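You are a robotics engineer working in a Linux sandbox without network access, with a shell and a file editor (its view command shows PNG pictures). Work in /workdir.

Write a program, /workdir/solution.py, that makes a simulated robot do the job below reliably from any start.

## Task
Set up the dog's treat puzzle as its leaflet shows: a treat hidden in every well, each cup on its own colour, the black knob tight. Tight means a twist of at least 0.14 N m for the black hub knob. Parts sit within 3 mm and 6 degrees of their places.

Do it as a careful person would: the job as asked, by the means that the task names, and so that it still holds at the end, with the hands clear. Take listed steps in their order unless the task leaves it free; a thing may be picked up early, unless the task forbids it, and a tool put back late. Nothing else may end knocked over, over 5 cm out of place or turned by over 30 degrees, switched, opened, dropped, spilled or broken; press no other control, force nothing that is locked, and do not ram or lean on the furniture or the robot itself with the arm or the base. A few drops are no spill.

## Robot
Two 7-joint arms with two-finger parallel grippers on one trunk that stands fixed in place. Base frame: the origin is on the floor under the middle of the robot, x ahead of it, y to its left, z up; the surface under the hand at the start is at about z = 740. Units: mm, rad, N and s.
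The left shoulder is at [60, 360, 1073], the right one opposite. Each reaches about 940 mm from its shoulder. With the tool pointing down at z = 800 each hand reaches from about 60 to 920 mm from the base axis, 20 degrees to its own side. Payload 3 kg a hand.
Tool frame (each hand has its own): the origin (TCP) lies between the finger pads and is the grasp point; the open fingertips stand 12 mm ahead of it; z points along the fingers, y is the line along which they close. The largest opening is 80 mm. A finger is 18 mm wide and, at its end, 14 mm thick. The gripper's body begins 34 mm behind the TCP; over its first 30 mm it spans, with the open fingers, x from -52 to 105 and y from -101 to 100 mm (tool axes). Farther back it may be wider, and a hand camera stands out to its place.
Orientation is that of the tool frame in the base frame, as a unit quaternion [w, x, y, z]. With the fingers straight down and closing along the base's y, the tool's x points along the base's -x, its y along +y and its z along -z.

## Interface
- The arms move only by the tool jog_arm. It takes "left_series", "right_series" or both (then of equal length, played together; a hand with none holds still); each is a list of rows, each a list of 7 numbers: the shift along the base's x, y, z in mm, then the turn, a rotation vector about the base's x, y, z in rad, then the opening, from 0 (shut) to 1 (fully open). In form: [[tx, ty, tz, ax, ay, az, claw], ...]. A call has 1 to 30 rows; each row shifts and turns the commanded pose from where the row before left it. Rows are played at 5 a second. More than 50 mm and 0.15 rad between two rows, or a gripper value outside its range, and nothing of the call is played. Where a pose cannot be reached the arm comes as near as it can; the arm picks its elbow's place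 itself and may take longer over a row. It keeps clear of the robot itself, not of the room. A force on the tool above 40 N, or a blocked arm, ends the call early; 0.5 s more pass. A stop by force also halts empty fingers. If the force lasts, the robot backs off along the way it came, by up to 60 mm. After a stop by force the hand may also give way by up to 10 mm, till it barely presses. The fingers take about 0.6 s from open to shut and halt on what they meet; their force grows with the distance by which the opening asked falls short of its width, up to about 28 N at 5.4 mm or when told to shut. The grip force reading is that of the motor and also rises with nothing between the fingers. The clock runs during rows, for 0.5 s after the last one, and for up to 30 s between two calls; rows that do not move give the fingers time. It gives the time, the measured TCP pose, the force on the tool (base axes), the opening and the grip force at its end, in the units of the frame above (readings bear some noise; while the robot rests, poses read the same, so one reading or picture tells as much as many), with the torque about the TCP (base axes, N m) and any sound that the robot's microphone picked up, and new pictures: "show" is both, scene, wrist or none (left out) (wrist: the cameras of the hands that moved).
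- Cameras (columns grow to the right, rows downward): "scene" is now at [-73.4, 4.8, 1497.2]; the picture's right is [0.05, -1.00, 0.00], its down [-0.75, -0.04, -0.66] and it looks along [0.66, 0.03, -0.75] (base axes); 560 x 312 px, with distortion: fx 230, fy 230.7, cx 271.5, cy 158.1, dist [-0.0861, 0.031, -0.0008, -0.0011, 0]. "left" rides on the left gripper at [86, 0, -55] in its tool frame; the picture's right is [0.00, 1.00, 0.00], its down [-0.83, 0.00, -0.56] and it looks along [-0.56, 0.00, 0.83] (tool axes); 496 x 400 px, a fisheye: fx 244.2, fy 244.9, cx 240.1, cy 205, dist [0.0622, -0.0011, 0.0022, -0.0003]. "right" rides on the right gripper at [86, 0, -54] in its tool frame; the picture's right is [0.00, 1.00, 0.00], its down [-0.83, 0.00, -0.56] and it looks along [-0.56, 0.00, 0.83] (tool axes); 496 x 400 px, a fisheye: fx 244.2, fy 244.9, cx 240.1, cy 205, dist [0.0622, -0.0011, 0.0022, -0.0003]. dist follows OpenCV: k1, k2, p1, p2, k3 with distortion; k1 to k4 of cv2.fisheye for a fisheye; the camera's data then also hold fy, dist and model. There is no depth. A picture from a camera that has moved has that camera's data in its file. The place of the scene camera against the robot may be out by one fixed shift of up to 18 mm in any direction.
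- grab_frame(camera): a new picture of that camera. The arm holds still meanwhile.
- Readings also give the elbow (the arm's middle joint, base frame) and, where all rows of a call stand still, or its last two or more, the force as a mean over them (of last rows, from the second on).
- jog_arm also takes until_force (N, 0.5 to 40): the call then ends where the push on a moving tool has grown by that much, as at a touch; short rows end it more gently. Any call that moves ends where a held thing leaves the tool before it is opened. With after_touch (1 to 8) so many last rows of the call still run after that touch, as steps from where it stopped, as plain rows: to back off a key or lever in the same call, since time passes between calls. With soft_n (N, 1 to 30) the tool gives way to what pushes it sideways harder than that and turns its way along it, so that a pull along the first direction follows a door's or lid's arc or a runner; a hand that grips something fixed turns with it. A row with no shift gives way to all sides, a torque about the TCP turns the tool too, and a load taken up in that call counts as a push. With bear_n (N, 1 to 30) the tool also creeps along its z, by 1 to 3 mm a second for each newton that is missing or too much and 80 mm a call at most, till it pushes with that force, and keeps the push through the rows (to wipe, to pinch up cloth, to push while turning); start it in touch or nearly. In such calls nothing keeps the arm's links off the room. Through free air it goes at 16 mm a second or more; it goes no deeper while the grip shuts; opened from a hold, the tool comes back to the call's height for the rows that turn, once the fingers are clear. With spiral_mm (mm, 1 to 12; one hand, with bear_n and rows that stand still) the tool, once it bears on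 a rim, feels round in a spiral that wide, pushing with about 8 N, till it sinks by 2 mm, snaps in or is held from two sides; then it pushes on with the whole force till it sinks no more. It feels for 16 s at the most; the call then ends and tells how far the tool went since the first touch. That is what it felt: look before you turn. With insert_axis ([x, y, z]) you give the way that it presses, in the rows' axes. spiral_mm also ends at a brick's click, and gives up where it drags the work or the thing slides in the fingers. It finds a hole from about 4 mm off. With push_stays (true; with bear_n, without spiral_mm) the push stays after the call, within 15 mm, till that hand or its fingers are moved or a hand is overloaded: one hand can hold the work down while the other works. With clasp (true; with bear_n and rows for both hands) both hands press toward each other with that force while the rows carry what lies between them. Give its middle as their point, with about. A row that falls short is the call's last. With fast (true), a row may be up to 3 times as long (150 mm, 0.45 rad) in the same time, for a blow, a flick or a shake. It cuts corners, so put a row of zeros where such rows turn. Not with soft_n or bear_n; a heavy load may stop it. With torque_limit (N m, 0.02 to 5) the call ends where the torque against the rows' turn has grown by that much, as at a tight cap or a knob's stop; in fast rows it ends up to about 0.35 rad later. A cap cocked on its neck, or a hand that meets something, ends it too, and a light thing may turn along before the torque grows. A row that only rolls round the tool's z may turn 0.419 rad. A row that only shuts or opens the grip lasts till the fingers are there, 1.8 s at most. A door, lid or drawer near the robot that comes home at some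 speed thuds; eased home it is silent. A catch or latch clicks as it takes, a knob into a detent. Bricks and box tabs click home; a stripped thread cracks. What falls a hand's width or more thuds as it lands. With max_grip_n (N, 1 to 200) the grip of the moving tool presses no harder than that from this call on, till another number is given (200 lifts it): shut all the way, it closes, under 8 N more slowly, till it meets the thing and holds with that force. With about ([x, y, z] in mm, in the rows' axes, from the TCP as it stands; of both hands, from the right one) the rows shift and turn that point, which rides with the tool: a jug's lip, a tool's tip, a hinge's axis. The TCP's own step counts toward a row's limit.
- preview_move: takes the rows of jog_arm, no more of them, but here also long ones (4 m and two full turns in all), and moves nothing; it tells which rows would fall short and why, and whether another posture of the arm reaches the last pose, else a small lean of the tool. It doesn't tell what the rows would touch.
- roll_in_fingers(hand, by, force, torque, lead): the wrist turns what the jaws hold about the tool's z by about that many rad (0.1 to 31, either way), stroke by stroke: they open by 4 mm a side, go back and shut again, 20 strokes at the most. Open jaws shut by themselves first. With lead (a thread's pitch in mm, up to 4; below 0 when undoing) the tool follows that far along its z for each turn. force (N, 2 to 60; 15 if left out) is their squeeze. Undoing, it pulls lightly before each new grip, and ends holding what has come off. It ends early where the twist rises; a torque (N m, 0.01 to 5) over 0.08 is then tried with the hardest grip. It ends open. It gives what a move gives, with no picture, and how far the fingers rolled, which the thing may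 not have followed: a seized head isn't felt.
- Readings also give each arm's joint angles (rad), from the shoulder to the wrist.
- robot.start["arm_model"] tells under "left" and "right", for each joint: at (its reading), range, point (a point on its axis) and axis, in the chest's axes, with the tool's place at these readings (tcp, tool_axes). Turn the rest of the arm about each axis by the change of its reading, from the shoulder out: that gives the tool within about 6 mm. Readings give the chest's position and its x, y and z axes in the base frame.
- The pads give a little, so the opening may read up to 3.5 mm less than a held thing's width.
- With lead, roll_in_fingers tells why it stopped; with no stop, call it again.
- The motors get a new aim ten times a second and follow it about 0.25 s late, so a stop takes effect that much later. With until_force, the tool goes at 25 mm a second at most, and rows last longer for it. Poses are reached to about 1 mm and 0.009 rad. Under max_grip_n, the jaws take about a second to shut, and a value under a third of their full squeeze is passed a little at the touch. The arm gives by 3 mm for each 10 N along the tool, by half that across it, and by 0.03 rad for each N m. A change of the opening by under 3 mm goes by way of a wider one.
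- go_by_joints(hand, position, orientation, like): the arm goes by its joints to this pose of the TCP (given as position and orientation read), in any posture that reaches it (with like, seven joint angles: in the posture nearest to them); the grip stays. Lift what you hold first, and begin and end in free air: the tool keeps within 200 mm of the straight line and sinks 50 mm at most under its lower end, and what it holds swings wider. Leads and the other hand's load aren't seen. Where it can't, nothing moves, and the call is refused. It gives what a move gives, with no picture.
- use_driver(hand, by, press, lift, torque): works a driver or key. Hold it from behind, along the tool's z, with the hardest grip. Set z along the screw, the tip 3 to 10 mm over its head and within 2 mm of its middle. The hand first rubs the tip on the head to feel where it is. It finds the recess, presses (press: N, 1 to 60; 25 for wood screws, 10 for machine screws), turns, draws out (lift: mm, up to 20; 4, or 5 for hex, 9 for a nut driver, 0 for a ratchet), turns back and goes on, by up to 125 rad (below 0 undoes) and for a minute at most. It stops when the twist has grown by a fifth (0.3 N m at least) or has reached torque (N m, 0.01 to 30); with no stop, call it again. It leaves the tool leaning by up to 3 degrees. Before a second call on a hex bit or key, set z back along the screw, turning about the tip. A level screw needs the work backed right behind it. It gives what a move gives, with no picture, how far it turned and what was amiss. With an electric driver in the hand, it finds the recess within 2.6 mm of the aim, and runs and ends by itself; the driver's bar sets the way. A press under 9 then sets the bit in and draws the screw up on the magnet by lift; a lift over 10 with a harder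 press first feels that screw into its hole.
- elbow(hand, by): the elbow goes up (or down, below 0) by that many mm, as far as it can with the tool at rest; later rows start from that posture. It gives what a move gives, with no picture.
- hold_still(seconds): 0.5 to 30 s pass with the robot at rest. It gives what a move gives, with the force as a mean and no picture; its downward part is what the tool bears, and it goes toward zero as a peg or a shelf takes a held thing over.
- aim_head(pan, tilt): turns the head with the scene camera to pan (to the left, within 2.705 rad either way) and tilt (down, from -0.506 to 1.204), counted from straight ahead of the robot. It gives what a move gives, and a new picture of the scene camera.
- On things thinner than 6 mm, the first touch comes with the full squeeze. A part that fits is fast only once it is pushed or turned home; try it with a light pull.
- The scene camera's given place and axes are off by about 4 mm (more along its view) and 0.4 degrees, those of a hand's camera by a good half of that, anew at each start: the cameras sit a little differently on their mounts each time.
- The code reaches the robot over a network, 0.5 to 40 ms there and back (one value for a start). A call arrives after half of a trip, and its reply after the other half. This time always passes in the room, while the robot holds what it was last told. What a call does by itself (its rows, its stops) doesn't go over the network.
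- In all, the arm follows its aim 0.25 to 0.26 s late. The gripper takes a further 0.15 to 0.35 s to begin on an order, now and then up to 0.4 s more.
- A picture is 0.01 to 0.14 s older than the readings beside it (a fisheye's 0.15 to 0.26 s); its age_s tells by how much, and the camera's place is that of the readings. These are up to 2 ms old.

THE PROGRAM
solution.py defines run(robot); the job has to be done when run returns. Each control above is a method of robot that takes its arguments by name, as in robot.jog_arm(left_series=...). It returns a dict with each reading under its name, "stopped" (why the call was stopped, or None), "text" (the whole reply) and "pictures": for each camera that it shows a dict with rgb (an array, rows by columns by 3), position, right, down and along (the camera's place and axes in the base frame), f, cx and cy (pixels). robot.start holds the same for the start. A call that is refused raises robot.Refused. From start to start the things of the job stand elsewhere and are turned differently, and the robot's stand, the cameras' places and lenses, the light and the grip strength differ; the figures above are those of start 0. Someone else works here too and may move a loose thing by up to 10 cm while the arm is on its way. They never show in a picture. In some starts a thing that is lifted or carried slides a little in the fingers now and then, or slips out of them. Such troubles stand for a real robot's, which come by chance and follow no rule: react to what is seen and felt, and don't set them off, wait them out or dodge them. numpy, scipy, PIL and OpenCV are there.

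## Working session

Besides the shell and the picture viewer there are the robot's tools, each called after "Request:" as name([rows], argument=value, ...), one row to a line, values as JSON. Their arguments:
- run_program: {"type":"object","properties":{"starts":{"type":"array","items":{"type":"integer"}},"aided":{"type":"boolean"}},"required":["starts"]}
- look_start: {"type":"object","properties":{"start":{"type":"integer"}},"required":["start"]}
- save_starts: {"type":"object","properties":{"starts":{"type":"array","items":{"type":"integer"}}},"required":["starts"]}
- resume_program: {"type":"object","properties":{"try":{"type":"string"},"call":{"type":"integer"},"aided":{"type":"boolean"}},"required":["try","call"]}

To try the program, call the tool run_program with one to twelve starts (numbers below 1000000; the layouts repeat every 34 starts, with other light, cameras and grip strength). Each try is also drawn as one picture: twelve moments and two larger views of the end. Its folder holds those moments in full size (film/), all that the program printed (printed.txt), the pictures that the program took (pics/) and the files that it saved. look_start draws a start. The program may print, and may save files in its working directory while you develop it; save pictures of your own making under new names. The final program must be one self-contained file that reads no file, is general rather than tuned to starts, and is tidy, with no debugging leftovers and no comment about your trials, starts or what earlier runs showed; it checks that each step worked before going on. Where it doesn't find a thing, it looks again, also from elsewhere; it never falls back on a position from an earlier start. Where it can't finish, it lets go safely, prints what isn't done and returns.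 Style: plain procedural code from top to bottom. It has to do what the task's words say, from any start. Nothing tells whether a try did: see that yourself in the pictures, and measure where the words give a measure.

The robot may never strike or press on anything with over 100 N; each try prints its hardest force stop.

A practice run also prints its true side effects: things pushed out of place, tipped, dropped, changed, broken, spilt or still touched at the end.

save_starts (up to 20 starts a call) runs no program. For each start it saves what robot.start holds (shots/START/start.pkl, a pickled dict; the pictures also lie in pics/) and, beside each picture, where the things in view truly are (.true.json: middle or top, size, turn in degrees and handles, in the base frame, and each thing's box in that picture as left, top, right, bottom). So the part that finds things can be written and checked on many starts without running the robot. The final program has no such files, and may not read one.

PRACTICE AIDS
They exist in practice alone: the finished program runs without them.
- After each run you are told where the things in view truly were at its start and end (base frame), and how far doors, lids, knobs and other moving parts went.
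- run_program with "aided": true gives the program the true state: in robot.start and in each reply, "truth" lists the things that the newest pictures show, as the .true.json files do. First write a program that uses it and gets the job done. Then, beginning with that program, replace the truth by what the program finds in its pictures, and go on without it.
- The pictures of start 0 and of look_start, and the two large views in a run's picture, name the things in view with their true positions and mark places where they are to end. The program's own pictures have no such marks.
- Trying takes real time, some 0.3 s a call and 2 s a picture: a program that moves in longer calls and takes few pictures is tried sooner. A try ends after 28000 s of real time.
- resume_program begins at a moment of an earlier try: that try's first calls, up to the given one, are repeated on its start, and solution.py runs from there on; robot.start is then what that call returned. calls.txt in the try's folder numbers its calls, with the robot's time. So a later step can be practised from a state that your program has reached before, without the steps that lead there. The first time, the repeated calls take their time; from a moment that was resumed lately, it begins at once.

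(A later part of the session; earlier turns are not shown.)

```bash
cd /workdir && cat src/c_camera.py src/d_fit.py
```

```text
# ---------------------------------------------------------------- cameras

def project(picture, points):
    """The pixels at which a hand camera sees points."""
    q = to_local(picture['pose'], points)
    r = np.hypot(q[..., 0], q[..., 1]) + 1e-9
    angle = np.arctan2(r, q[..., 2])
    scale = angle * np.polyval([*picture['dist'][::-1], 1], angle ** 2) / r
    return q[..., :2] * scale[..., None] * [picture['f'], picture['fy']] + [picture['cx'], picture['cy']]


def rays(picture, pixels):
    """The directions in which a hand camera sees pixels."""
    q = (np.asarray(pixels, float) - [picture['cx'], picture['cy']]) / [picture['f'], picture['fy']]
    r = angle = norm(q, axis=-1, keepdims=True) + 1e-9
    for _ in range(6):
        angle = r / np.polyval([*picture['dist'][::-1], 1], angle ** 2)
    return np.concatenate([q / r * np.sin(angle), np.cos(angle)], -1) @ picture['pose'][1].T


def given_pose(picture):
    u, _, vt = np.linalg.svd(np.array([picture['right'], picture['down'], picture['along']], float).T)
    return np.array(picture['position'], float), u @ vt


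def look(hand):
    """Take a picture with a hand's camera."""
    picture = dict(S['robot'].grab_frame(camera=hand)['pictures'][hand])
    picture.update(hand=hand, tool=tool(hand), opening=S['reading'][hand + '_grip_width'])
    picture['pose'] = compose(given_pose(picture), S['mount'][hand])
    return prepare(picture)


def has_room(pose):
    return gap(to_world(pose, hand_points(60)), obstacles()) > 22


def look_from(hand, pose):
    """Take a picture from a pose, drawn in to where the arm reaches; None if there is no room for the hand."""
    pose = shifted(pose, turn(Z * bearing(hand, pose[0])) @ X * min(0, spare_reach(hand, pose) - 12))
    if not has_room(pose) or not can_travel(hand, pose):
        return None
    travel(hand, pose, None if S['held'][hand] else 60)
    return look(hand)


def view_pose(hand, target, span, wrist, lean, aim):
    """The tool pose that shows a target from span away, in the direction aim of the tool frame."""
    outward = turn(Z * bearing(hand, target)) @ X
    R = turn(np.cross(outward, Z) * lean) @ turn(Z * (middle_yaw(hand, target) + wrist)) @ DOWN
    return target - R @ (CAMERA + span * np.array(aim) / norm(aim)), R


def view_cost(target, sight, earlier):
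    """The cost of seeing a point from a direction: from low down, as before, or without the table behind it."""
    alike = max([sight @ (p['pose'][0] - target) / norm(p['pose'][0] - target) for p in earlier] + [0])
    return (12 * max(0, np.arccos(sight[2]) - 0.65) + 12 * max(0, 0.7 - np.arccos(min(alike, 1)))
            + 0.25 * max(0, off_table(target - 44 * sight) + 16))


def look_at(hand, target, earlier=(), span=170):
    """Take a picture of a point from above, from another side than in the earlier pictures."""
    take_turn(hand)
    here, boxes, options = tool(hand), obstacles(), []
    for lean in (0, 0.35, 0.7):
        for wrist in np.arange(-135, 136, 22.5) * DEG:
            for aim in ((-0.7, 0, 1), (-0.15, 0, 1), (-0.45, 0.55, 1), (-0.45, -0.55, 1)):
                for farther in (0, 60, 130):
                    pose = view_pose(hand, target, span + farther, wrist, lean, aim)
                    sight = (to_world(pose, CAMERA) - target) / (span + farther)
                    cost = abs(wrist - wrist_turn(hand, here)) + 2 * lean + farther / 25
                    if spare_reach(hand, pose) > 12 and abs(wrist_turn(hand, pose)) < WRIST_RANGE:
                        options.append((cost + view_cost(target, sight, earlier), pose))
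    poses = (pose for _, pose in sorted(options, key=lambda option: option[0])
             if gap(np.linspace(to_world(pose, CAMERA), target, 14)[:-3], boxes) > 12 and has_room(pose))
    return next(filter(None, (look_from(hand, pose) for pose in islice(poses, 80))), None)


# ---------------------------------------------------------------- colours and outlines

# Limits of log(red / green), log(blue / green) and log brightness, each against the wood's.
COLOUR = dict(treat=((0.24, 0.85), (-0.5, 0.45), (-9, -0.2)), cover=((0.24, 9), (-9, -0.35), (-9, 9)),
              peg=((-0.4, 0.08), (0.16, 0.6), (-0.45, 9)), wheel=((0.0, 9), (0.6, 9), (-9, 9)),
              knob=((-0.45, 0.3), (-0.4, 0.62), (-9, -0.45)), green=((-9, -0.35), (-9, 0.2), (-9, 9)),
              yellow=((-0.35, 0.33), (-9, -0.3), (-9, 9)), red=((0.62, 9), (-0.5, 0.6), (-1.5, 9)),
              reddish=((0.17, 9), (-9, 0.3), (-9, 9)), grey=((-0.4, 0.08), (0.16, 0.6), (-1.5, 9)))


def pixel_grid(picture, step=1):
    rows, columns = picture['rgb'].shape[:2]
    return np.stack(np.meshgrid(np.arange(0, columns, step), np.arange(0, rows, step)), -1)


def hit(picture, pixels, height):
    """Where the rays of pixels meet a level plane (far away if they don't)."""
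    ray, eye = rays(picture, pixels), picture['pose'][0]
    return eye + ray * ((height - eye[2]) / np.minimum(ray[..., 2], -1e-3))[..., None]


def silhouette(picture, solids, margin=0):
    """The pixels that solids cover."""
    mask = np.zeros(picture['rgb'].shape[:2], np.uint8)
    for pose, piece in solids:
        if np.all(to_local(picture['pose'], to_world(pose, piece[0]))[:, 2] > -100):
            pixels = rim(picture, pose, piece[0], 4)[1]
            cv2.fillPoly(mask, [np.round(pixels).astype(np.int32)], 1)
    return cv2.dilate(mask, np.ones((2 * margin + 1, 2 * margin + 1))) > 0


def prepare(picture):
    """Note which pixels are not hidden by the hand, and their colours against the wood."""
    pixels = pixel_grid(picture)
    middle = (pixels - [picture['cx'], picture['cy']]) / picture['f']
    fingers = [(picture['tool'], block((-10, 10), (s * picture['opening'] / 2, s * (picture['opening'] / 2 + t)), zs))
               for s in (1, -1) for t, zs in ((17, (12, -12)), (28, (-12, -40)))]
    picture['free'] = (norm(middle, axis=-1) < 1.15) & (middle[..., 1] < 0.7 - 0.17 * middle[..., 0] ** 2)
    picture['free'] &= ~silhouette(picture, fingers, 3)
    logs = np.log(cv2.GaussianBlur(picture['rgb'].astype(np.float32), (0, 0), 0.7) + 6)
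    ratios = np.stack([logs[..., 0] - logs[..., 1], logs[..., 2] - logs[..., 1], logs.max(2)], -1)
    at = to_local(S['bench'], hit(picture, pixels[::4, ::4], S['bench'][0][2] + BOARD_Z))
    wood = picture['free'][::4, ::4] & (np.abs(at[..., 0] + 150) < 290) & (np.abs(at[..., 1]) < 400)
    wood &= np.abs(ratios[::4, ::4, 1] + 0.45) < 0.35
    if wood.sum() > 300:
        S['wood'][picture['hand']] = np.median(ratios[::4, ::4][wood], 0)
    picture['colour'] = ratios - S['wood'][picture['hand']]
    picture['light'] = (picture['rgb'].astype(np.float32) / 255) ** 2.2
    picture['cues'] = {'rail': picture['light'][..., 0], 'hole': -picture['light'][..., 2]}
    return picture


def cue(picture, kind):
    """An image that is high on things of this kind: from 0 to 1 for the parts."""
    if kind not in picture['cues']:
        low, high = np.array(COLOUR[kind], np.float32).T
        margin = np.minimum(picture['colour'] - low, high - picture['colour']) / np.float32([0.2, 0.2, 0.5])
        if kind == 'knob':  # shadows on wood are dark too, but less blue
            margin[..., 2] = np.minimum(margin[..., 2], (picture['colour'] @ np.float32([0, 2, -1]) - 1.4) / 0.6)
        picture['cues'][kind] = np.clip(margin.min(2) + 0.5, 0, 1)
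    return picture['cues'][kind]


def rim(picture, pose, corners, spacing):
    """Points along the outline of a convex piece, with their pixels and outward normals."""
    sight = to_world(pose, corners) - picture['pose'][0]
    ahead = sight.mean(0) / norm(sight.mean(0))
    across = np.cross(ahead, picture['pose'][1][:, 1])
    flat = np.c_[sight @ across, sight @ np.cross(ahead, across)] / np.maximum(sight @ ahead, 1)[:, None]
    loop = corners[cv2.convexHull(1000 * flat.astype(np.float32), returnPoints=False)[:, 0]]
    loop = np.vstack([loop, loop[:1]])
    lengths = np.r_[0, np.cumsum(norm(np.diff(project(picture, to_world(pose, loop)), axis=0), axis=1))]
    steps = np.linspace(0, lengths[-1], max(8, int(lengths[-1] / spacing)), endpoint=False)
    points = np.stack([np.interp(steps, lengths, loop[:, k]) for k in range(3)], 1)
    pixels = project(picture, to_world(pose, points))
    normals = (np.roll(pixels, -1, 0) - np.roll(pixels, 1, 0)) @ [[0, -1], [1, 0]]
    normals *= np.sign(np.sum(normals * (pixels - pixels.mean(0)))) / (norm(normals, axis=1, keepdims=True) + 1e-9)
    return points, pixels, normals


def outline(picture, pose, shape, hidden=None):
    """The points of a shape's outline that are in plain view, with their pixels and outward normals."""
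    rims = [rim(picture, pose, piece[0], 2.5) for piece in shape]
    found = []
    for points, pixels, normals in rims:
        at = np.round(pixels + 1.5 * normals).astype(int)
        keep = np.all((at > 3) & (at < np.array(picture['free'].shape[::-1]) - 4), axis=1)
        for mask in [picture['free']] + ([] if hidden is None else [~hidden]):
            keep[keep] = mask[at[keep, 1], at[keep, 0]]
        for _, other, _ in rims:
            if other is not pixels:
                near = keep & np.all((at > other.min(0)) & (at < other.max(0)), axis=1)
                loop = other.astype(np.float32)
                keep[near] = [cv2.pointPolygonTest(loop, (int(u), int(v)), False) < 0 for u, v in at[near]]
        found.append((points[keep], pixels[keep], normals[keep]))
    return [np.concatenate(column) for column in zip(*found)]


def slopes(image, pixels, normals, offsets):
    """How fast an image falls outward, at these offsets along each normal."""
    at = (pixels[:, None] + normals[:, None] * np.r_[offsets[0] - 1, offsets[0] - 0.5, offsets, offsets[-1] + 0.5,
                                                     offsets[-1] + 1][:, None]).astype(np.float32)
    line = cv2.remap(image, at, None, cv2.INTER_LINEAR, borderMode=cv2.BORDER_REPLICATE)
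    return (line[:, :-4] + line[:, 1:-3] - line[:, 3:-1] - line[:, 4:]) / 3


def peaks(strength, offsets, reach):
    """The offset of the peak in each row, near ones preferred, and its height."""
    rows = np.arange(len(strength))
    best = np.argmax((strength * np.exp(-0.5 * (offsets / reach) ** 2))[:, 2:-2], 1) + 2
    best += np.argmax(np.stack([strength[rows, best + k] for k in (-1, 0, 1)]), 0) - 1
    before, top, after = (strength[rows, best + k] for k in (-1, 0, 1))
    return offsets[best] + 0.25 * np.clip((after - before) / (2 * top - before - after + 1e-9), -2, 2), top


def edges(picture, kind, pixels, normals, reach):
    """How far out along each normal the edge of a thing lies, and how clear it is (0 to 1)."""
    offsets = np.arange(-reach - 1, reach + 1.1, 0.5)
    found, top = peaks(slopes(cue(picture, kind), pixels, normals, offsets), offsets, reach)
    if kind not in COLOUR:
        return found, np.clip(top / (0.3 * np.percentile(top, 75) + 0.002), 0, 1)
    if reach <= 3:
        near = np.arange(-2.5, 2.6, 0.5)
        change = norm(slopes(picture['light'] ** 0.7, pixels + normals * found[:, None], normals, near), axis=2)
        found = found + peaks(change, near, 1.5)[0]
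    return found, np.clip(top / 0.12 - 0.25, 0, 1)


def fit(pictures, features, start, spread, reaches, axes=np.eye(3), mount_spread=None):
    """Move a thing from the pose start till its outlines lie on the pictures' edges.

    features lists (kind of cue, shape, 1 for the thing or -1 for a gap in it). spread tells how far the thing may be
    from start, along and about the axes. With mount_spread the camera's mounting is fitted as well.
    Returns the pose, for each picture the share of the outline that fits, and the mounting's correction.
    """
    spread = np.r_[spread, 0.4, [] if mount_spread is None else mount_spread]
    x = np.zeros(len(spread))

    def state(x):
        pose = start[0] + axes @ x[:3], turn(axes @ x[3:6]) @ start[1]
        if mount_spread is None:
            return pose, pictures, None
        mount = x[7:10], turn(x[10:])
        return pose, [dict(picture, pose=compose(picture['pose'], mount)) for picture in pictures], mount

    def misses(x):
        pose, views, _ = state(x)
        return np.concatenate([np.sum((project(views[k], to_world(pose, points)) - edge) * normals, 1) + x[6]
                               for k, points, edge, normals, _ in seen])

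    for reach in reaches:
        pose, views, _ = state(x)
        seen = []
        for k, view in enumerate(views):
            for kind, shape, sign in features:
                points, pixels, normals = outline(view, pose, shape, view.get('hidden'))
                normals = normals * sign
                if len(points):
                    offset, clear = edges(view, kind, pixels, normals, reach)
                    seen.append((k, points, pixels + normals * offset[:, None], normals, clear))
        if not seen:
            return start, np.zeros(len(pictures)), None
        clear = np.concatenate([entry[4] for entry in seen])
        miss = misses(x)
        slope = np.stack([misses(x + step) - miss for step in np.diag(spread * 1e-3)], 1) * 1e3
        change = np.zeros(len(x))
        for _ in range(3):
            weight = 0.3 * clear / (1 + ((miss + slope @ change) / max(0.6, reach / 3)) ** 2)
            change = -np.linalg.solve(slope.T @ (slope * weight[:, None]) + np.eye(len(x)),
                                      slope.T @ (weight * miss) + x / spread)
        x = x + change * spread
    good = clear * np.exp(-0.5 * (misses(x) / 1.2) ** 2)
    which = np.concatenate([np.full(len(entry[1]), entry[0]) for entry in seen])
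    pose, _, mount = state(x)
    return pose, np.array([good[which == k].sum() / max(np.sum(which == k), 12) for k in range(len(pictures))]), mount


BASE_MARKS = [
    ('rail', [block((-12, 85), (y + 15 * s, y + 27 * s), [9.7]) for y in (TRACK_Y, -TRACK_Y) for s in (1, -1)], 1),
    ('hole', RINGS + [lathe([(14.5, -1)], *at) for at in OPEN_WELLS], 1),
    ('hole', [lathe([(6.8, -1)], *at) for at in PEG_HOLES], 1)]
# Glare washes a cover out and shade darkens a peg, so their outlines are traced with wider limits of colour.
MARKS = {kind: [(dict(cover='reddish', peg='grey').get(kind, kind), shape, 1)] for kind, shape in SHAPE.items()}
MARKS['wheel'].append(('wheel', [lathe([(12.3, -7)], x) for x in (29, -29)], -1))
```

```bash
cd /workdir && cat src/e_find.py src/f_survey.py
```

```text
# ---------------------------------------------------------------- finding the parts

AREA = dict(treat=(130, 1800), cover=(600, 9000), peg=(170, 2800), wheel=(3000, 22000), knob=(250, 2800),
            green=(600, 6000), yellow=(600, 6000), red=(600, 6000))  # of a part's patch in a picture, in mm2
ORIENTED = 'cover', 'wheel'
FIXED = 1e-4


def in_view(picture, point, radius):
    """Whether a ball lies wholly in the free part of a picture."""
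    ring = point + radius * grid([-0.7, 0.7], [-0.7, 0.7], [0]) @ picture['pose'][1].T
    at = np.round(project(picture, np.vstack([ring, point]))).astype(int)
    inside = np.all(at >= 0) and np.all(at < picture['free'].shape[::-1])
    return bool(inside and picture['free'][at[:, 1], at[:, 0]].all())


def table_behind(picture, point):
    """Whether a picture shows a tall part at this point against the table; a peg is lost against the grey floor."""
    return off_table(point + 35 * (point - picture['pose'][0]) / norm(point - picture['pose'][0])) < -7


def spots(picture, kind):
    """The rough places of the patches in a picture that may be loose parts of this kind."""
    alike = solids_of([part for part in S['parts'] if part['place'] and part['kind'] == kind])
    alike += [(leaflet()[0][0], block((0, 315), (-211, 211), [0]))]
    if kind == 'peg':
        alike += [(S['base'], piece) for piece in RAILS + [POST]]
    if kind == 'knob':
        alike += [(S['base'], lathe([(13, 0)], *at)) for at in WELLS]
    mask = ((cue(picture, kind) > 0.5) & picture['free'] & ~silhouette(picture, alike, 2)).astype(np.uint8)
    mask = cv2.morphologyEx(cv2.morphologyEx(mask, cv2.MORPH_CLOSE, np.ones((3, 3))), cv2.MORPH_OPEN, np.ones((4, 4)))
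    _, _, stats, middles = cv2.connectedComponentsWithStats(mask)
    found = []
    for area, middle in zip(stats[1:, 4], middles[1:]):
        for level in (0, BOARD_Z, TABLE_Z):
            point = hit(picture, middle, S['bench'][0][2] + level + HEIGHT[kind] / 2)
            if floor_at(point) > S['bench'][0][2] + level - 4:
                break
        area = area * (norm(point - picture['pose'][0]) / picture['f']) ** 2
        if off_table(point) < 12 and AREA[kind][0] < area < AREA[kind][1]:
            found.append(point)
    return found


def attitudes(kind):
    """Ways in which a part may stand, and ways in which it may lean or lie."""
    standing = [turn(Z * yaw * DEG) for yaw in ((0, 45, 90, 135) if kind in ORIENTED else (0,))]
    tilts = dict(treat=(45, 90), peg=(88,), wheel=(180,), cover=(110, 180)).get(kind, (35, 90, 180))
    fallen = [turn(Z * way * np.pi / 3) @ turn(Y * tilt * DEG) for tilt in tilts
              for way in range(3 if tilt == 180 or (kind, tilt) == ('treat', 90) else 6)]
    return standing, fallen


def stand(kind, pictures, point, R):
    """Fit a part that stands upright on whatever is under it."""
    spin = 0.5 if kind in ORIENTED else FIXED
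    for reaches in ((9, 6, 4), (3, 2, 2)):
        point = np.array([*point[:2], floor_at(point) + HEIGHT[kind] / 2])
        (point, R), shares, _ = fit(pictures, MARKS[kind], (point, R), [10, 10, 0.5, FIXED, FIXED, spin], reaches)
    return (point, R), shares


def doubt(kind, pose):
    """How unlikely it is that a part rests like this."""
    points, tilt = corners_of(kind, pose), tilt_of(pose) / DEG
    level = np.ptp(floor_at(pose[0] + 1.2 * (points - pose[0]))) == 0
    leaning = abs(wrap(tilt, 90)) > 9
    return (0.03 + 0.02 * max(0, abs(gap(points, boxed(ground()))) - 1.5) + 0.1 * (level and leaning)
            + 0.07 * (tilt < 7) + 0.08 * (tilt > 120 and kind != 'treat'))


def tidied(kind, pose):
    """A round part's pose with its y level; a treat with its top up or, if it lies, away from the board."""
    if kind in ORIENTED:
        return pose
    up = pose[1][:, 2]
    if kind == 'treat':
        up = up * np.sign(up[2] if abs(up[2]) > 0.25 else up @ X * (pose[0] - S['bench'][0]) @ X + 1e-9)
    way = np.arctan2(up[1], up[0]) if up[2] < 0.999 else 0
    return pose[0], turn(Z * way) @ turn(Y * np.arccos(np.clip(up[2], -1, 1)))


def measure(kind, pictures, point):
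    """The pose of a part near a point, and for each picture the share of its outline that fits."""
    standing, fallen = attitudes(kind)
    pose, shares = max((stand(kind, pictures, point, R) for R in standing), key=lambda found: found[1].mean())
    if shares.mean() < (0.9 if len(pictures) > 1 else 0.7):
        def merit(found):
            return found[1].mean() - doubt(kind, found[0])

        free = [10, 10, 10 if len(pictures) > 1 else 3] + [0.4] * 3
        starts = [pose] + [(point, R) for R in standing + fallen]
        tries = sorted((fit(pictures, MARKS[kind], start, free, (9, 6, 4, 3)) for start in starts), key=merit)
        best = max((fit(pictures, MARKS[kind], found[0], free, (3, 2, 2)) for found in tries[-3:]), key=merit)
        if merit(best) > shares.mean():
            pose, shares = best[:2]
    return tidied(kind, pose), shares


def filled(marks, pictures, pose):
    """The share of a part's patch in the pictures that has the part's colour."""
    (colour, shape, _), shares = marks[0], []
    for picture in pictures:
        patch = silhouette(picture, [(pose, piece) for piece in shape]) & picture['free']
        patch &= ~picture.get('hidden', ~patch)
        shares.append(cue(picture, colour)[patch].sum() / max(patch.sum(), 1))
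    return np.mean(shares)


def crossing(pictures, points):
    """The point nearest to the lines from each picture's camera through its point."""
    A, b = 0.01 * np.eye(3), 0.01 * np.mean(points, 0)
    for picture, point in zip(pictures, points):
        ray = (point - picture['pose'][0]) / norm(point - picture['pose'][0])
        across = np.eye(3) - np.outer(ray, ray)
        A, b = A + across, b + across @ point
    return np.linalg.solve(A, b)


def find_parts(pictures, middle, radius, kinds):
    """The loose parts that the pictures show within radius of middle, the best fitting first."""
    found = []
    for kind in kinds:
        seen = [(k, point) for k, picture in enumerate(pictures) for point in spots(picture, kind)
                if norm((point - middle)[:2]) < radius and in_view(picture, point, WIDTH[kind] / 2)]
        while seen:
            group = {}
            for k, point in sorted(seen, key=lambda entry: norm(entry[1] - seen[0][1])):
                if k not in group and norm(point - seen[0][1]) < 8 + 0.7 * WIDTH[kind]:
                    group[k] = point
            seen = [(k, point) for k, point in seen if group.get(k) is not point]
            point = crossing([pictures[k] for k in group], list(group.values()))
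            views = [view for k, view in enumerate(pictures) if k in group or in_view(view, point, WIDTH[kind])]
            backed = [view for view in views if kind != 'peg' or table_behind(view, point)]
            views = sorted(backed or views, key=lambda picture: norm(picture['pose'][0] - point))[:3]
            pose, shares = measure(kind, views, point)
            afloat, fill = gap(corners_of(kind, pose), boxed(ground())), filled(MARKS[kind], views, pose)
            if shares.mean() > 0.45 and fill > 0.45 and afloat > -9:
                found.append(dict(kind=kind, pose=shifted(pose, -Z * afloat * (abs(afloat) < 4)), place=None,
                                  score=shares.mean() + fill + 0.1 * min(len(views), 2),
                                  sure=len(views) > 1 and shares.min() > 0.45))
    parts = []
    for part in sorted(found, key=lambda part: -part['score']):
        if gap(part['pose'][0][None], boxed(solids_of(parts) + leaflet())) > 5:
            parts.append(part)
    return parts


# ---------------------------------------------------------------- the base and the survey

# Views of the base: the wrist's turn in degrees, the tool's lean, the distance, where in the picture.
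BASE_VIEWS = ((45, 0, 260, 0.45), (100, 0, 190, 0.6), (20, 0.4, 210, 0.4), (-20, 0, 180, 0.5), (-80, 0, 190, 0.6),
              (-130, 0.3, 200, 0.5))
# Places over a hand's half of the table, for the first survey and for the next.
TABLE_VIEWS = ((30, 200), (-140, 200), (-310, 200)), ((-20, 310), (-30, 70), (-220, 50), (-240, 310))


def base_from_above(picture):
    """The rough pose of the base: the blue patch of its size on a map of the deck's plane."""
    cell, corner = 3, np.array([250, -600, S['deck']])
    cells = corner + cell * np.stack([*np.mgrid[:270, :400], np.zeros((270, 400))], -1)
    if picture['model'] == 'fisheye':
        pixels = project(dict(picture, pose=given_pose(picture)), cells)
    else:
        lens = np.array([[picture['f'], 0, picture['cx']], [0, picture['fy'], picture['cy']], [0, 0, 1]])
        q = to_local(given_pose(picture), cells).reshape(-1, 3)
        pixels = cv2.projectPoints(q, np.zeros(3), np.zeros(3), lens, np.array(picture['dist']))[0].reshape(270, 400, 2)
    rgb = cv2.remap(picture['rgb'], pixels.astype(np.float32), None, cv2.INTER_LINEAR).astype(float) + 8
    blue = (rgb[..., 2] > 1.6 * rgb[..., 0]) & (rgb[..., 1] > rgb[..., 0]) & (rgb[..., 2] > 1.15 * rgb[..., 1])
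    blue = cv2.morphologyEx(blue.astype(np.uint8), cv2.MORPH_OPEN, np.ones((2, 2)))
    blue = cv2.morphologyEx(blue, cv2.MORPH_CLOSE, np.ones((7, 7)))
    for contour in cv2.findContours(blue, cv2.RETR_EXTERNAL, cv2.CHAIN_APPROX_SIMPLE)[0]:
        middle, sides, angle = cv2.minAreaRect(contour[:, 0, ::-1].astype(np.float32) * cell)
        if abs(min(sides) - 205) < 30 and abs(max(sides) - 252) < 30:
            return corner + [*middle, 0], turn(Z * wrap(angle * DEG, np.pi / 2))
    return None


def find_base(pictures):
    """The rough pose of the base, from these pictures or else from new ones of the head's camera."""
    for pose in filter(None, map(base_from_above, pictures)):
        return pose
    if S['working']:
        park(S['working'])
    for pan, tilt in ((0, 0.85), (0.3, 0.7), (-0.3, 0.7), (0, 1.1), (0, 0.55)):
        pose = base_from_above(S['robot'].aim_head(pan=pan, tilt=tilt)['pictures']['scene'])
        if pose:
            return pose
    raise Stuck('the base is not to be seen')


def views_of_base(hand):
    poses = [view_pose(hand, S['base'][0], span, wrist * SIDE[hand] * DEG, lean, (-aim, 0, 1))
             for wrist, lean, span, aim in BASE_VIEWS]
    return [picture for picture in (look_from(hand, pose) for pose in poses) if picture]


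def views_of_table(hand):
    """Pictures of a hand's half of the table, from other places than at the last survey."""
    corner, pictures = to_world(S['bench'], [170, 330 * SIDE[hand], -20]), []
    for _ in range(2):
        pictures += filter(None, [look_at(hand, corner, pictures, 230 - 30 * (S['surveys'] % 3))])
    for x in (130, -60, -250) if S['surveys'] else ():
        pictures += filter(None, [look_at(hand, to_world(S['bench'], [x, 420 * SIDE[hand], -14]), span=200)])
    for x, y in TABLE_VIEWS[S['surveys'] % 2]:
        pictures += filter(None, [look_from(hand, (to_world(S['bench'], [x, y * SIDE[hand], 200]), DOWN))])
    return pictures


def fit_mount(pictures, height_spread):
    """Fit the base's pose and a camera's mounting together. Returns the mounting's correction."""
    spread = [20, 20, height_spread, FIXED, FIXED, 0.1]
    rough = fit(pictures, BASE_MARKS, S['base'], spread, (12, 8, 5))[0]
    pose, shares, mount = fit(pictures, BASE_MARKS, rough, spread, (8, 5, 3, 2, 2), mount_spread=[3] * 3 + [0.006] * 3)
    if len(pictures) < 3 or np.percentile(shares, 25) < 0.5:
        raise Stuck("the base's outline doesn't fit the pictures")
    S['base'] = pose
    if norm(pose[0] - S['bench'][0]) < 28:
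        S['bench'] = pose
    return mount


def touch_deck(hand):
    """The height of the deck, felt with shut fingers on a bare spot."""
    spot = to_world(S['base'], [-35, 45 * SIDE[hand], 22]), S['base'][1] @ DOWN
    touched = travel(hand, spot, 0) and not nudge(hand, -16 * Z, 0.8, until_force=2)
    height = tool(hand)[0][2] - 12.4
    nudge(hand, 20 * Z)
    if not touched or abs(height - S['base'][0][2]) > 3.5:
        raise Stuck('the deck is not where the pictures show it')
    return height


def ring_of(colour, pictures):
    """Where on the base the ring of this colour is."""
    def share(at):
        top = to_world(S['base'], lathe([(16, 6)], *at)[0])
        return sum(cv2.remap(cue(picture, colour), project(picture, top)[None].astype(np.float32), None, 1).sum()
                   for picture in pictures)

    return max(RING_WELLS, key=share)


def calibrate():
    """Measure the base, its rings and the mounting of both hand cameras. Returns pictures of the whole table."""
    hands = sorted(HANDS, key=lambda hand: SIDE[hand] * S['base'][0][1])
    S['working'], of_base, of_table, mounts = hands[1], {}, {}, {}
    for hand in hands:
        of_base[hand] = views_of_base(hand)
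        fit_mount(of_base[hand], 8)
        of_table[hand] = views_of_table(hand)
    S['deck'] = touch_deck(hands[1])
    S['base'] = np.array([*S['base'][0][:2], S['deck']]), S['base'][1]
    for hand in hands:
        mounts[hand] = fit_mount(of_base[hand] + of_table[hand][-3:-1], FIXED)
        for picture in of_base[hand] + of_table[hand]:
            picture['pose'] = compose(picture['pose'], mounts[hand])
    rings = {colour: ring_of(colour, of_base['left'] + of_base['right']) for colour in CUPS}
    if len(set(rings.values())) < len(CUPS):
        raise Stuck("the rings' colours can't be told apart")
    S.update(mount=mounts, rings=rings)
    return of_table['left'] + of_table['right']


def get_bearings():
    """Find the base, calibrate on it and find the parts."""
    S['bench'] = S['base'] = find_base([S['reading']['pictures'][name] for name in ('left', 'right', 'scene')])
    for tries_left in (2, 1, 0):
        try:
            return update(calibrate(), S['bench'][0], np.inf)
        except Stuck:
            if not tries_left:
                raise
            S['base'] = find_base([])


def move_base(pose):
    """Note the base's new pose; the parts that are set go with it."""
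    for part in S['parts']:
        if part['place']:
            part['pose'] = compose(pose, compose(inverse(S['base']), part['pose']))
    S['base'] = pose


def follow_base(pictures):
    """Correct the pose of the base, which stands loose. Returns whether it is about where it was."""
    views = []
    for picture in pictures:
        held = S['held'][picture['hand']]
        things = S['parts'] + ([dict(kind=held[0], pose=compose(picture['tool'], held[1]))] if held else [])
        views.append(dict(picture, hidden=silhouette(picture, solids_of(things), 3)))
    tries = [fit(views, BASE_MARKS, S['base'], [reaches[0]] * 2 + [FIXED] * 3 + [reaches[0] / 200], reaches)
             for reaches in ((5, 3, 2, 2), (18, 12, 8, 5, 3, 2, 2))]
    pose, shares, _ = max(tries, key=lambda found: found[1].sum())
    fits = shares.sum() > 0.5 * len(pictures)
    if fits:
        move_base(pose)
    return fits


def locate_base(hand):
    """Find the base afresh, wherever it has been moved."""
    pictures = two_views(hand, S['base'][0], 240)
    if not follow_base(pictures):
        move_base(find_base(pictures))
        if not follow_base(two_views(hand, S['base'][0], 240)):
            raise Stuck("the base's outline doesn't fit the pictures")


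def loose(kind):
    return [part for part in S['parts'] if part['kind'] == kind and not part['place']]


def wanted(kind):
    """How many parts of a kind are not yet set."""
    return COUNT[kind] - sum(1 for part in S['parts'] if part['kind'] == kind and part['place'])


def forget(part):
    S['parts'] = [other for other in S['parts'] if other is not part]


def update(pictures, middle, radius):
    """Bring what is known of the loose parts round a point up to date."""
    found = find_parts(pictures, middle, radius, [kind for kind in SHAPE if wanted(kind)])
    taken = boxed(solids_of(found) + leaflet())
    for part in [part for part in S['parts'] if not part['place']]:
        at = part['pose'][0]
        views = [picture for picture in pictures if in_view(picture, at, WIDTH[part['kind']] / 2)
                 and norm(picture['pose'][0] - at) < 400]
        if gap(at[None], taken) < 5 or len(views) > 1 and filled(MARKS[part['kind']], views, part['pose']) < 0.2:
            forget(part)
    for part in found:
        if len(loose(part['kind'])) < wanted(part['kind']) or part['score'] > 1.65:
            S['parts'].append(part)


def survey():
    """Look over the whole table again."""
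    S['surveys'] += 1
    hands = sorted(HANDS, key=lambda hand: hand != S['working'])
    update([picture for hand in hands for picture in views_of_table(hand)], S['bench'][0], np.inf)


def nearest_hand(point):
    """The hand to look at a point with."""
    return min(HANDS, key=lambda hand: norm(point - shoulder(hand)) - 100 * (hand == S['working']))


def two_views(hand, point, span=170):
    pictures = []
    for _ in range(2):
        pictures += filter(None, [look_at(hand, point, pictures, span)])
    return pictures


def inspect(hand, part):
    """Measure a part and its neighbours from two sides. Returns the part as it is now, and the pictures."""
    point, pictures = part['pose'][0], two_views(hand, part['pose'][0])
    for _ in range(3):
        update(pictures[-2:], point, 125)
        there = [other for other in loose(part['kind']) if norm(other['pose'][0] - point) < 20]
        if not there:
            return None, pictures
        if there[0] is not part and there[0].get('sure'):
            return there[0], pictures[-2:]
        pictures += filter(None, [look_at(hand, point, pictures)])
    forget(there[0])
    return None, pictures
```

```bash
cd /workdir && cat src/g_plan.py src/h_handle.py
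```

```text
# ---------------------------------------------------------------- planning grips

# For each kind: the height on its axis at which the pads hold it; the most that the tool may be pitched against it
# when it is set in, and the slant from which it rights itself (degrees); the heights above its place at which it
# may be let go; how far above its place it can first touch.
HANDLING = dict(treat=(6, 30, 30, (10.5, 12, 14, 16.5, 18.5, 20.5, 23, 25), 23), cover=(5, 30, 8, [0], 7),
                peg=(11.5, 60, 0, (0, 3, 6), 16), wheel=(4, 30, 8, [0], 32), knob=(1, 0, 15, [0], 4),
                **dict.fromkeys(CUPS, (5, 45, 10, (0, 3), 7)))
PADS_AT, PITCH, SLANT, LET_GO, ENTRY = ({kind: row[k] for kind, row in HANDLING.items()} for k in range(5))
SPINS = np.arange(24) * 15 * DEG


def way_in(R):
    """The direction in which the open fingers come down past a part."""
    way = R[:, 1] * R[2, 1] - Z
    return way / norm(way)


def grip_width(kind, hold):
    """The width of a part along the line on which the fingers close."""
    return round(np.ptp(to_world(hold, SHAPE[kind][min(1, len(SHAPE[kind]) - 1)][0])[:, 1]))


def strain(hand, pose):
    """How awkward a pose is for the arm."""
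    spare, wrist = spare_reach(hand, pose), wrist_turn(hand, pose)
    if spare < 4 or abs(wrist) > WRIST_RANGE or pose[1][2, 2] > -0.45:
        return np.inf
    return 0.12 * wrist ** 2 + np.arccos(min(1, -pose[1][2, 2])) + 0.03 * max(0, 30 - spare)


def surroundings(without=None):
    """What the fingers may come close to, and what they must keep well off."""
    others = [part for part in S['parts'] if part is not without]
    return boxed(ground()), boxed(solids_of(others) + leaflet() + fridge())


def crowding(pose, opening, around):
    """How tight it is for the hand on its way down to a pose: 0 with room to spare, inf if it would touch."""
    fingers, body = np.split(to_world(pose, hand_points(opening)), [len(finger_points(opening))])
    if gap(fingers, around[0]) < 1.3 or gap(body, around[0]) < 6:
        return np.inf
    room = 12
    for back in (0, 20, 45, 75):
        shift = way_in(pose[1]) * back
        room = min(room, gap(fingers - shift, around[1]), gap(body - shift, around[1]) - 4)
        if room < 3:
            return np.inf
    return 0.08 * (12 - room)


def cheapest(options, extra, enough):
    """The least cost and its result; options begin with a cost, extra(option) gives a further cost and a result."""
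    found = [(np.inf, None)]
    for option in sorted(options, key=lambda option: option[0]):
        if option[0] >= min(cost for cost, _ in found) - 0.05 or len(found) > enough:
            break
        cost, result = extra(option)
        if cost < np.inf:
            found.append((option[0] + cost, result))
    return min(found, key=lambda entry: entry[0])


def resting(kind, point, R):
    """The pose in which a part, turned like this, touches the ground under a point."""
    return np.array([*point[:2], floor_at(point) - corners_of(kind, (np.zeros(3), R))[:, 2].min()]), R


def best_release(hand, kind, hold, goal, slants, around, allowed=bool):
    """The cost of the best way to set a held part down at goal, and the part's pose as it is let go.

    On a spare spot the part may be let go at one of the slants (degrees); for its own place, slants is None.
    """
    if slants:
        poses = [resting(kind, goal[0], turn(Z * spin) @ turn(hold[1][1] * slant * DEG))
                 for spin in SPINS for slant in slants]
    else:
        poses = [(goal[0], goal[1] @ turn(Z * spin)) for spin in ((0, np.pi) if kind in ORIENTED else SPINS)]
    options = [(strain(hand, compose(pose, inverse(hold))) + 4 * tilt_of(compose(inverse(goal), pose)), pose)
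               for pose in poses]
    heights = [0] if slants else LET_GO[kind]

    def extra(option):
        for height in heights:
            pose = shifted(option[1], Z * height)
            cost = crowding(compose(pose, inverse(hold)), grip_width(kind, hold) + 10, around)
            if cost < np.inf and allowed(compose(pose, inverse(hold))):
                return cost + 0.15 * (height - heights[0]), pose
        return np.inf, None

    return cheapest(options, extra, 12)


def grips(part, most_pitch, skews):
    """Ways to grip a part: a cost, the tool's pose, and the part's pose in the tool once the fingers have shut.

    The tool may be spun about the part's axis and pitched about the line on which the fingers close. It may also be
    skew to the part, which then turns into line as the fingers shut.
    """
    kind, pose = part['kind'], part['pose']
    lying = tilt_of(pose) > 60 * DEG
    point = to_world(pose, Z * PADS_AT[kind] * (kind == 'peg' or not lying))
    for spin in SPINS[::6] if kind == 'cover' else SPINS:
        for pitch in [pitch for pitch in np.arange(-150, 151, 7.5) if abs(pitch) <= most_pitch]:
            R = pose[1] @ turn(Z * spin) @ DOWN @ turn(Y * pitch * DEG)
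            if R[2, 2] > -0.45 or abs(R[2, 1]) > (0.3 if lying else 0.62):
                continue
            way = way_in(R)
            depth = 6 * R[:, 2] @ way + 9 * abs(R[:, 0] @ way)
            for lift, aside in ((0, 0), (0, 3), (0, -3), (2.5, 0), (5, 0)):
                offset = -6 * R[:, 2] - lift * way + aside * np.cross(way, R[:, 1])
                cost = 1.5 * (abs(pitch) * DEG + (kind == 'cover') * np.sin(spin) ** 2) + 0.25 * lift + 0.1 * abs(aside)
                for skew in skews if depth - lift > 5 else ():
                    askew = turn(np.cross(pose[1][:, 2], R[:, 1]) * skew * DEG * (2 if lying else 1))
                    yield (cost + 5 * abs(skew) * DEG, (point + askew @ offset, askew @ R),
                           compose(inverse((point + offset, R)), pose))


def alike(plan, hand, grip):
    """Whether a grip is much the same as that of a plan."""
    offset, R = compose(inverse(grip), plan['grip'])
    return hand == plan['hand'] and norm(offset) < 15 and norm(turn_vector(R)) < 0.3


def best_grip(part, most_pitch, skews, around, barred, sequel):
    """The plan of the best grip, or None; sequel(hand, hold) gives the cost of what follows, and where that is."""
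    kind, own, sequels = part['kind'], boxed(solids_of([part])), {}

    def extra(option):
        _, hand, grip, hold = option
        key = hand, *np.round(hold[0]), *np.round(hold[1][:, 2], 2), *np.round(hold[1][1] * (kind in ORIENTED), 2)
        if sequels.get(key, [0])[0] == np.inf or any(alike(plan, hand, grip) for plan in barred):
            return np.inf, None
        for slack in (18, 10):
            opening = min(80, grip_width(kind, hold) + slack)
            cost = crowding(grip, opening, around) + 0.05 * (18 - slack)
            if cost < np.inf and gap(to_world(grip, hand_points(opening)), own) > 1.3:
                if key not in sequels:
                    sequels[key] = sequel(hand, hold)
                further, relay = sequels[key]
                return cost + further, dict(hand=hand, grip=grip, hold=hold, opening=opening, relay=relay)
        return np.inf, None

    return cheapest([(cost + strain(hand, grip) + 0.25 * (hand != S['working']), hand, grip, hold)
                     for cost, grip, hold in grips(part, most_pitch, skews) for hand in HANDS], extra, 30)[1]


def direct_plan(part, goal, around, barred=()):
    """A plan that takes a part straight to its place."""
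    return best_grip(part, PITCH[part['kind']], [0], around, barred,
                     lambda hand, hold: (best_release(hand, part['kind'], hold, goal, None, around)[0], None))


def bare_points(kind, start, goal, around):
    """Level points on the table or the board with room for a part, the nearest to its way first."""
    beside = boxed([(S['base'], BODY)] + [(S['bench'], piece) for piece in HOLDERS])
    ring = lathe([(max(WIDTH[kind], np.ptp(SHAPE[kind][0][0][:, 0])) / 2 + 14, 0)])[0]
    found = []
    for point in to_world(S['bench'], grid([-320, -280, -240, -160, -90, -20], np.arange(-320, 321, 40), [0])):
        point = resting(kind, point, np.eye(3))[0]
        room = min(gap(point + ring, beside), gap(point + ring, around[1]))
        if np.ptp(floor_at(point + ring)) == 0 and floor_at(point) < S['base'][0][2] and room > 15:
            found.append((norm(point - start) + norm(point - goal[0]) - 5 * room, point))
    return [point for _, point in sorted(found, key=lambda entry: entry[0])][:30]


def upright_spots(kind, points, goal, around):
    """A few poses in which a part may stand on these points, to be taken from there straight to its place."""
    poses = (resting(kind, point, np.eye(3)) for point in points)
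    return list(islice((pose for pose in poses if direct_plan(dict(kind=kind, pose=pose), goal, around)), 4))


def best_relay(hand, kind, hold, spots, slants, around):
    """The cost of putting a held part down on the best of the spots, and that spot with the slants."""
    def extra(option):
        return best_release(hand, kind, hold, option[1], slants, around)[0], (option[1], slants)

    return cheapest([(0.15 * k, spot) for k, spot in enumerate(spots)], extra, 2)


def upright_slants(kind):
    return sorted({SLANT[kind] * share for share in (-1, -0.5, 0, 0.5, 1)})


def relay_plan(part, spots, slants, skews, around, barred=()):
    """A plan that takes a part to one of the spots."""
    return best_grip(part, 150, skews, around, barred,
                     lambda hand, hold: best_relay(hand, part['kind'], hold, spots, slants, around))


def make_plan(part, goal, barred=()):
    """Hand, grip and opening for a part, and where to put it down if it must be gripped anew; or None.

    A part goes straight to its place if it can. Else it is first stood on a spare spot; one that lies where it can't
    be raised is first laid where it can.
    """
    kind, around = part['kind'], surroundings(part)
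    plan = direct_plan(part, goal, around, barred)
    if plan:
        return plan
    points = bare_points(kind, part['pose'][0], goal, around)
    spots, slants = upright_spots(kind, points, goal, around), upright_slants(kind)
    plan = relay_plan(part, spots, slants, [0], around, barred)
    if not plan and tilt_of(part['pose']) > 60 * DEG:
        laid = (dict(kind=kind, pose=resting(kind, point, turn(Z * way * DEG) @ turn(Y * np.pi / 2)))
                for point in points[:8] for way in (180, 120, 240))
        good = (one['pose'] for one in laid
                if direct_plan(one, goal, around) or relay_plan(one, spots, slants, [0], around))
        plan = relay_plan(part, list(islice(good, 3)), [-90, 90], [0, -6, 6], around, barred)
    return plan or relay_plan(part, spots, slants, [-12, -6, 6, 12], around, barred)


# ---------------------------------------------------------------- picking up and setting down

def settle(hand, pose, tolerance=0.6):
    """Correct the last bit of the tool's error. Returns whether it touched nothing."""
    for _ in range(5):
        here = tool(hand)
        if norm(pose[0] - here[0]) < tolerance:
            break
        nearer = here[0] + 0.8 * (pose[0] - here[0]), turn(0.6 * turn_vector(pose[1] @ here[1].T)) @ here[1]
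        if not play(hand, [here, nearer], rest=1, until_force=4):
            return False
    return True


def holding(hand):
    return bool(S['held'][hand]) and S['reading'][hand + '_grip_width'] > 0.5 * grip_width(*S['held'][hand])


def let_go(hand):
    """Open the fingers a little and draw them up from the part."""
    set_opening(hand, min(80, S['reading'][hand + '_grip_width'] + 12))
    S['held'][hand] = None
    nudge(hand, -45 * way_in(tool(hand)[1]), 12)


def still_there(hand, part, pictures):
    """The part's pose, made finer with a picture from just over it; None if it has been moved."""
    marks, pictures = MARKS[part['kind']], pictures + [look(hand)]
    spread = [2, 2, 0.5, FIXED, FIXED, 0.03 if part['kind'] in ORIENTED else FIXED]
    pose, shares, _ = fit(pictures, marks, part['pose'], spread, (4, 3, 2))
    likeness = shares[-1] + filled(marks, pictures[-1:], pose)
    least = 0.45 if part['kind'] == 'peg' else 0.85  # a white peg hardly shows against glare
    return pose if likeness > least and norm(pose[0] - part['pose'][0]) < 4 else None


def pick(part, plan, pictures):
    """Grip a part as planned and lift it. Returns whether the hand holds it."""
    hand, kind, way = plan['hand'], part['kind'], way_in(plan['grip'][1])
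    if not travel(hand, shifted(plan['grip'], -way * (HEIGHT[kind] / 2 + 28)), plan['opening']):
        return False
    pose = still_there(hand, part, pictures)
    if pose is None:
        return False
    grip = compose(pose, compose(inverse(part['pose']), plan['grip']))
    over = shifted(grip, -way * (HEIGHT[kind] / 2 + 11 - PADS_AT[kind]))
    if move(hand, over, 5, until_force=4) and settle(hand, over, 1) and move(hand, grip, 3, until_force=3):
        settle(hand, grip, 0.8)
    if norm(tool(hand)[0] - grip[0]) < 3:
        miss = to_local(grip, tool(hand)[0]) * [1, 0, 1]
        width = set_opening(hand, 0)
        if -7 < width - grip_width(kind, plan['hold']) < 3:
            S['held'][hand] = kind, shifted(plan['hold'], -miss)
            if nudge(hand, 20 * Z, 4, until_force=8) or not holding(hand):
                forget(part)
                return True
            S['held'][hand] = None
    set_opening(hand, plan['opening'])
    nudge(hand, -45 * way, 12)
    return False


def check_hold(picture):
    """Measure how the part sits in the fingers, in which it may have slid."""
    hand = picture['hand']
    kind, hold = S['held'][hand]
    pose, axes, twist = compose(picture['tool'], hold), picture['tool'][1], [0.01, 0.02, 0.01]
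    kept, shares, _ = fit([picture], MARKS[kind], pose, [0.6, 0.6, 0.6] + twist, (3, 2, 2), axes)
    tries = [fit([picture], MARKS[kind], shifted(pose, -Z * sag), [1.5, 0.6, 5] + twist, (9, 6, 4, 2, 2), axes)
             for sag in (0, 5, 10)]
    slid, better, _ = max(tries, key=lambda found: found[1][0])
    S['held'][hand] = kind, compose(inverse(picture['tool']), slid if better[0] > shares[0] + 0.12 else kept)


def look_for_lost(hand):
    """Look round for a part that has slipped out of the fingers."""
    under = tool(hand)[0]
    under[2] = floor_at(under)
    S['held'][hand] = None
    update(two_views(hand, under, 230), under, 220)


def carry(hand, release):
    """Carry the held part to over its pose of release. Returns whether it got there."""
    over = raised(compose(release, inverse(S['held'][hand][1])), moving_points(hand), 47)
    return holding(hand) and travel(hand, over) and holding(hand)


def height_over(hand, release):
    return (compose(tool(hand), S['held'][hand][1])[0] - release[0])[2]


def lower(hand, release, entry, force):
    """Lower the held part to its pose of release, gently from where it can first touch. Returns how high it stays."""
    kind, hold = S['held'][hand]
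    over = shifted(compose(release, inverse(hold)), Z * (entry + 4))
    if move(hand, over, 5, until_force=5) and settle(hand, over):
        nudge(hand, -Z * (height_over(hand, release) + 1.5 * (0 in LET_GO[kind])), 1.5, until_force=force)
    return height_over(hand, release)


def insert(hand, release, entry):
    """Lower the held part into its place, feeling for it if it meets a rim. Returns whether it is in."""
    high = lower(hand, release, entry, 4)
    if high > 2.5 and holding(hand):
        high = lower(hand, release, high - 1, 4)
    if high > 2.5 and holding(hand):
        play(hand, [tool(hand)], rest=3, bear_n=5, spiral_mm=2.5, insert_axis=[0, 0, -1])
    return holding(hand) and height_over(hand, release) < 2.5


def release_at(hand, goal, slants=None):
    """The best pose in which to let the held part go at goal, of those that the arm can get to; or None."""
    return best_release(hand, *S['held'][hand], goal, slants, surroundings(), lambda pose: can_travel(hand, pose))[1]


def put_down(hand, release, spot):
    """Let the held part go at a pose over a spot on the table or the board."""
    kind = S['held'][hand][0]
    if release and carry(hand, release):
        check_hold(look(hand))
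        lower(hand, release, 2, 2)
        if not S['reading']['stopped']:
            nudge(hand, -10 * Z, 1, until_force=2)
        if holding(hand):
            let_go(hand)
            S['parts'].append(dict(kind=kind, pose=spot, place=None))


def put_aside(hand, spot, slants):
    put_down(hand, release_at(hand, spot, slants), spot)


def put_away(hand, goal, origin):
    """Put down a held part that can't be set in as it is held: upright if it can be, at worst where it came from."""
    kind, around = S['held'][hand][0], surroundings()
    spots = upright_spots(kind, bare_points(kind, tool(hand)[0], goal, around), goal, around)
    for slants in (upright_slants(kind), [-90, -45, 45, 90]):
        for spot in spots:
            if holding(hand):
                put_aside(hand, spot, slants)
    if holding(hand):
        put_down(hand, origin, origin)


def set_in(hand, place):
    """Bring the held part to its place on the base, without letting go. Returns whether it is there."""
    kind = S['held'][hand][0]
    for attempt in range(3):
        goal = on_base(place)
        release = release_at(hand, goal) if holding(hand) else None
        if release is None or not carry(hand, release):
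            break
        release = compose(inverse(goal), release)
        picture = look(hand)
        check_hold(picture)
        if attempt or not follow_base([picture]):
            locate_base(hand)
            if not carry(hand, compose(on_base(place), release)):
                break
        if insert(hand, compose(on_base(place), release), max(0, ENTRY[kind] - release[0][2])):
            return True
    return False
```

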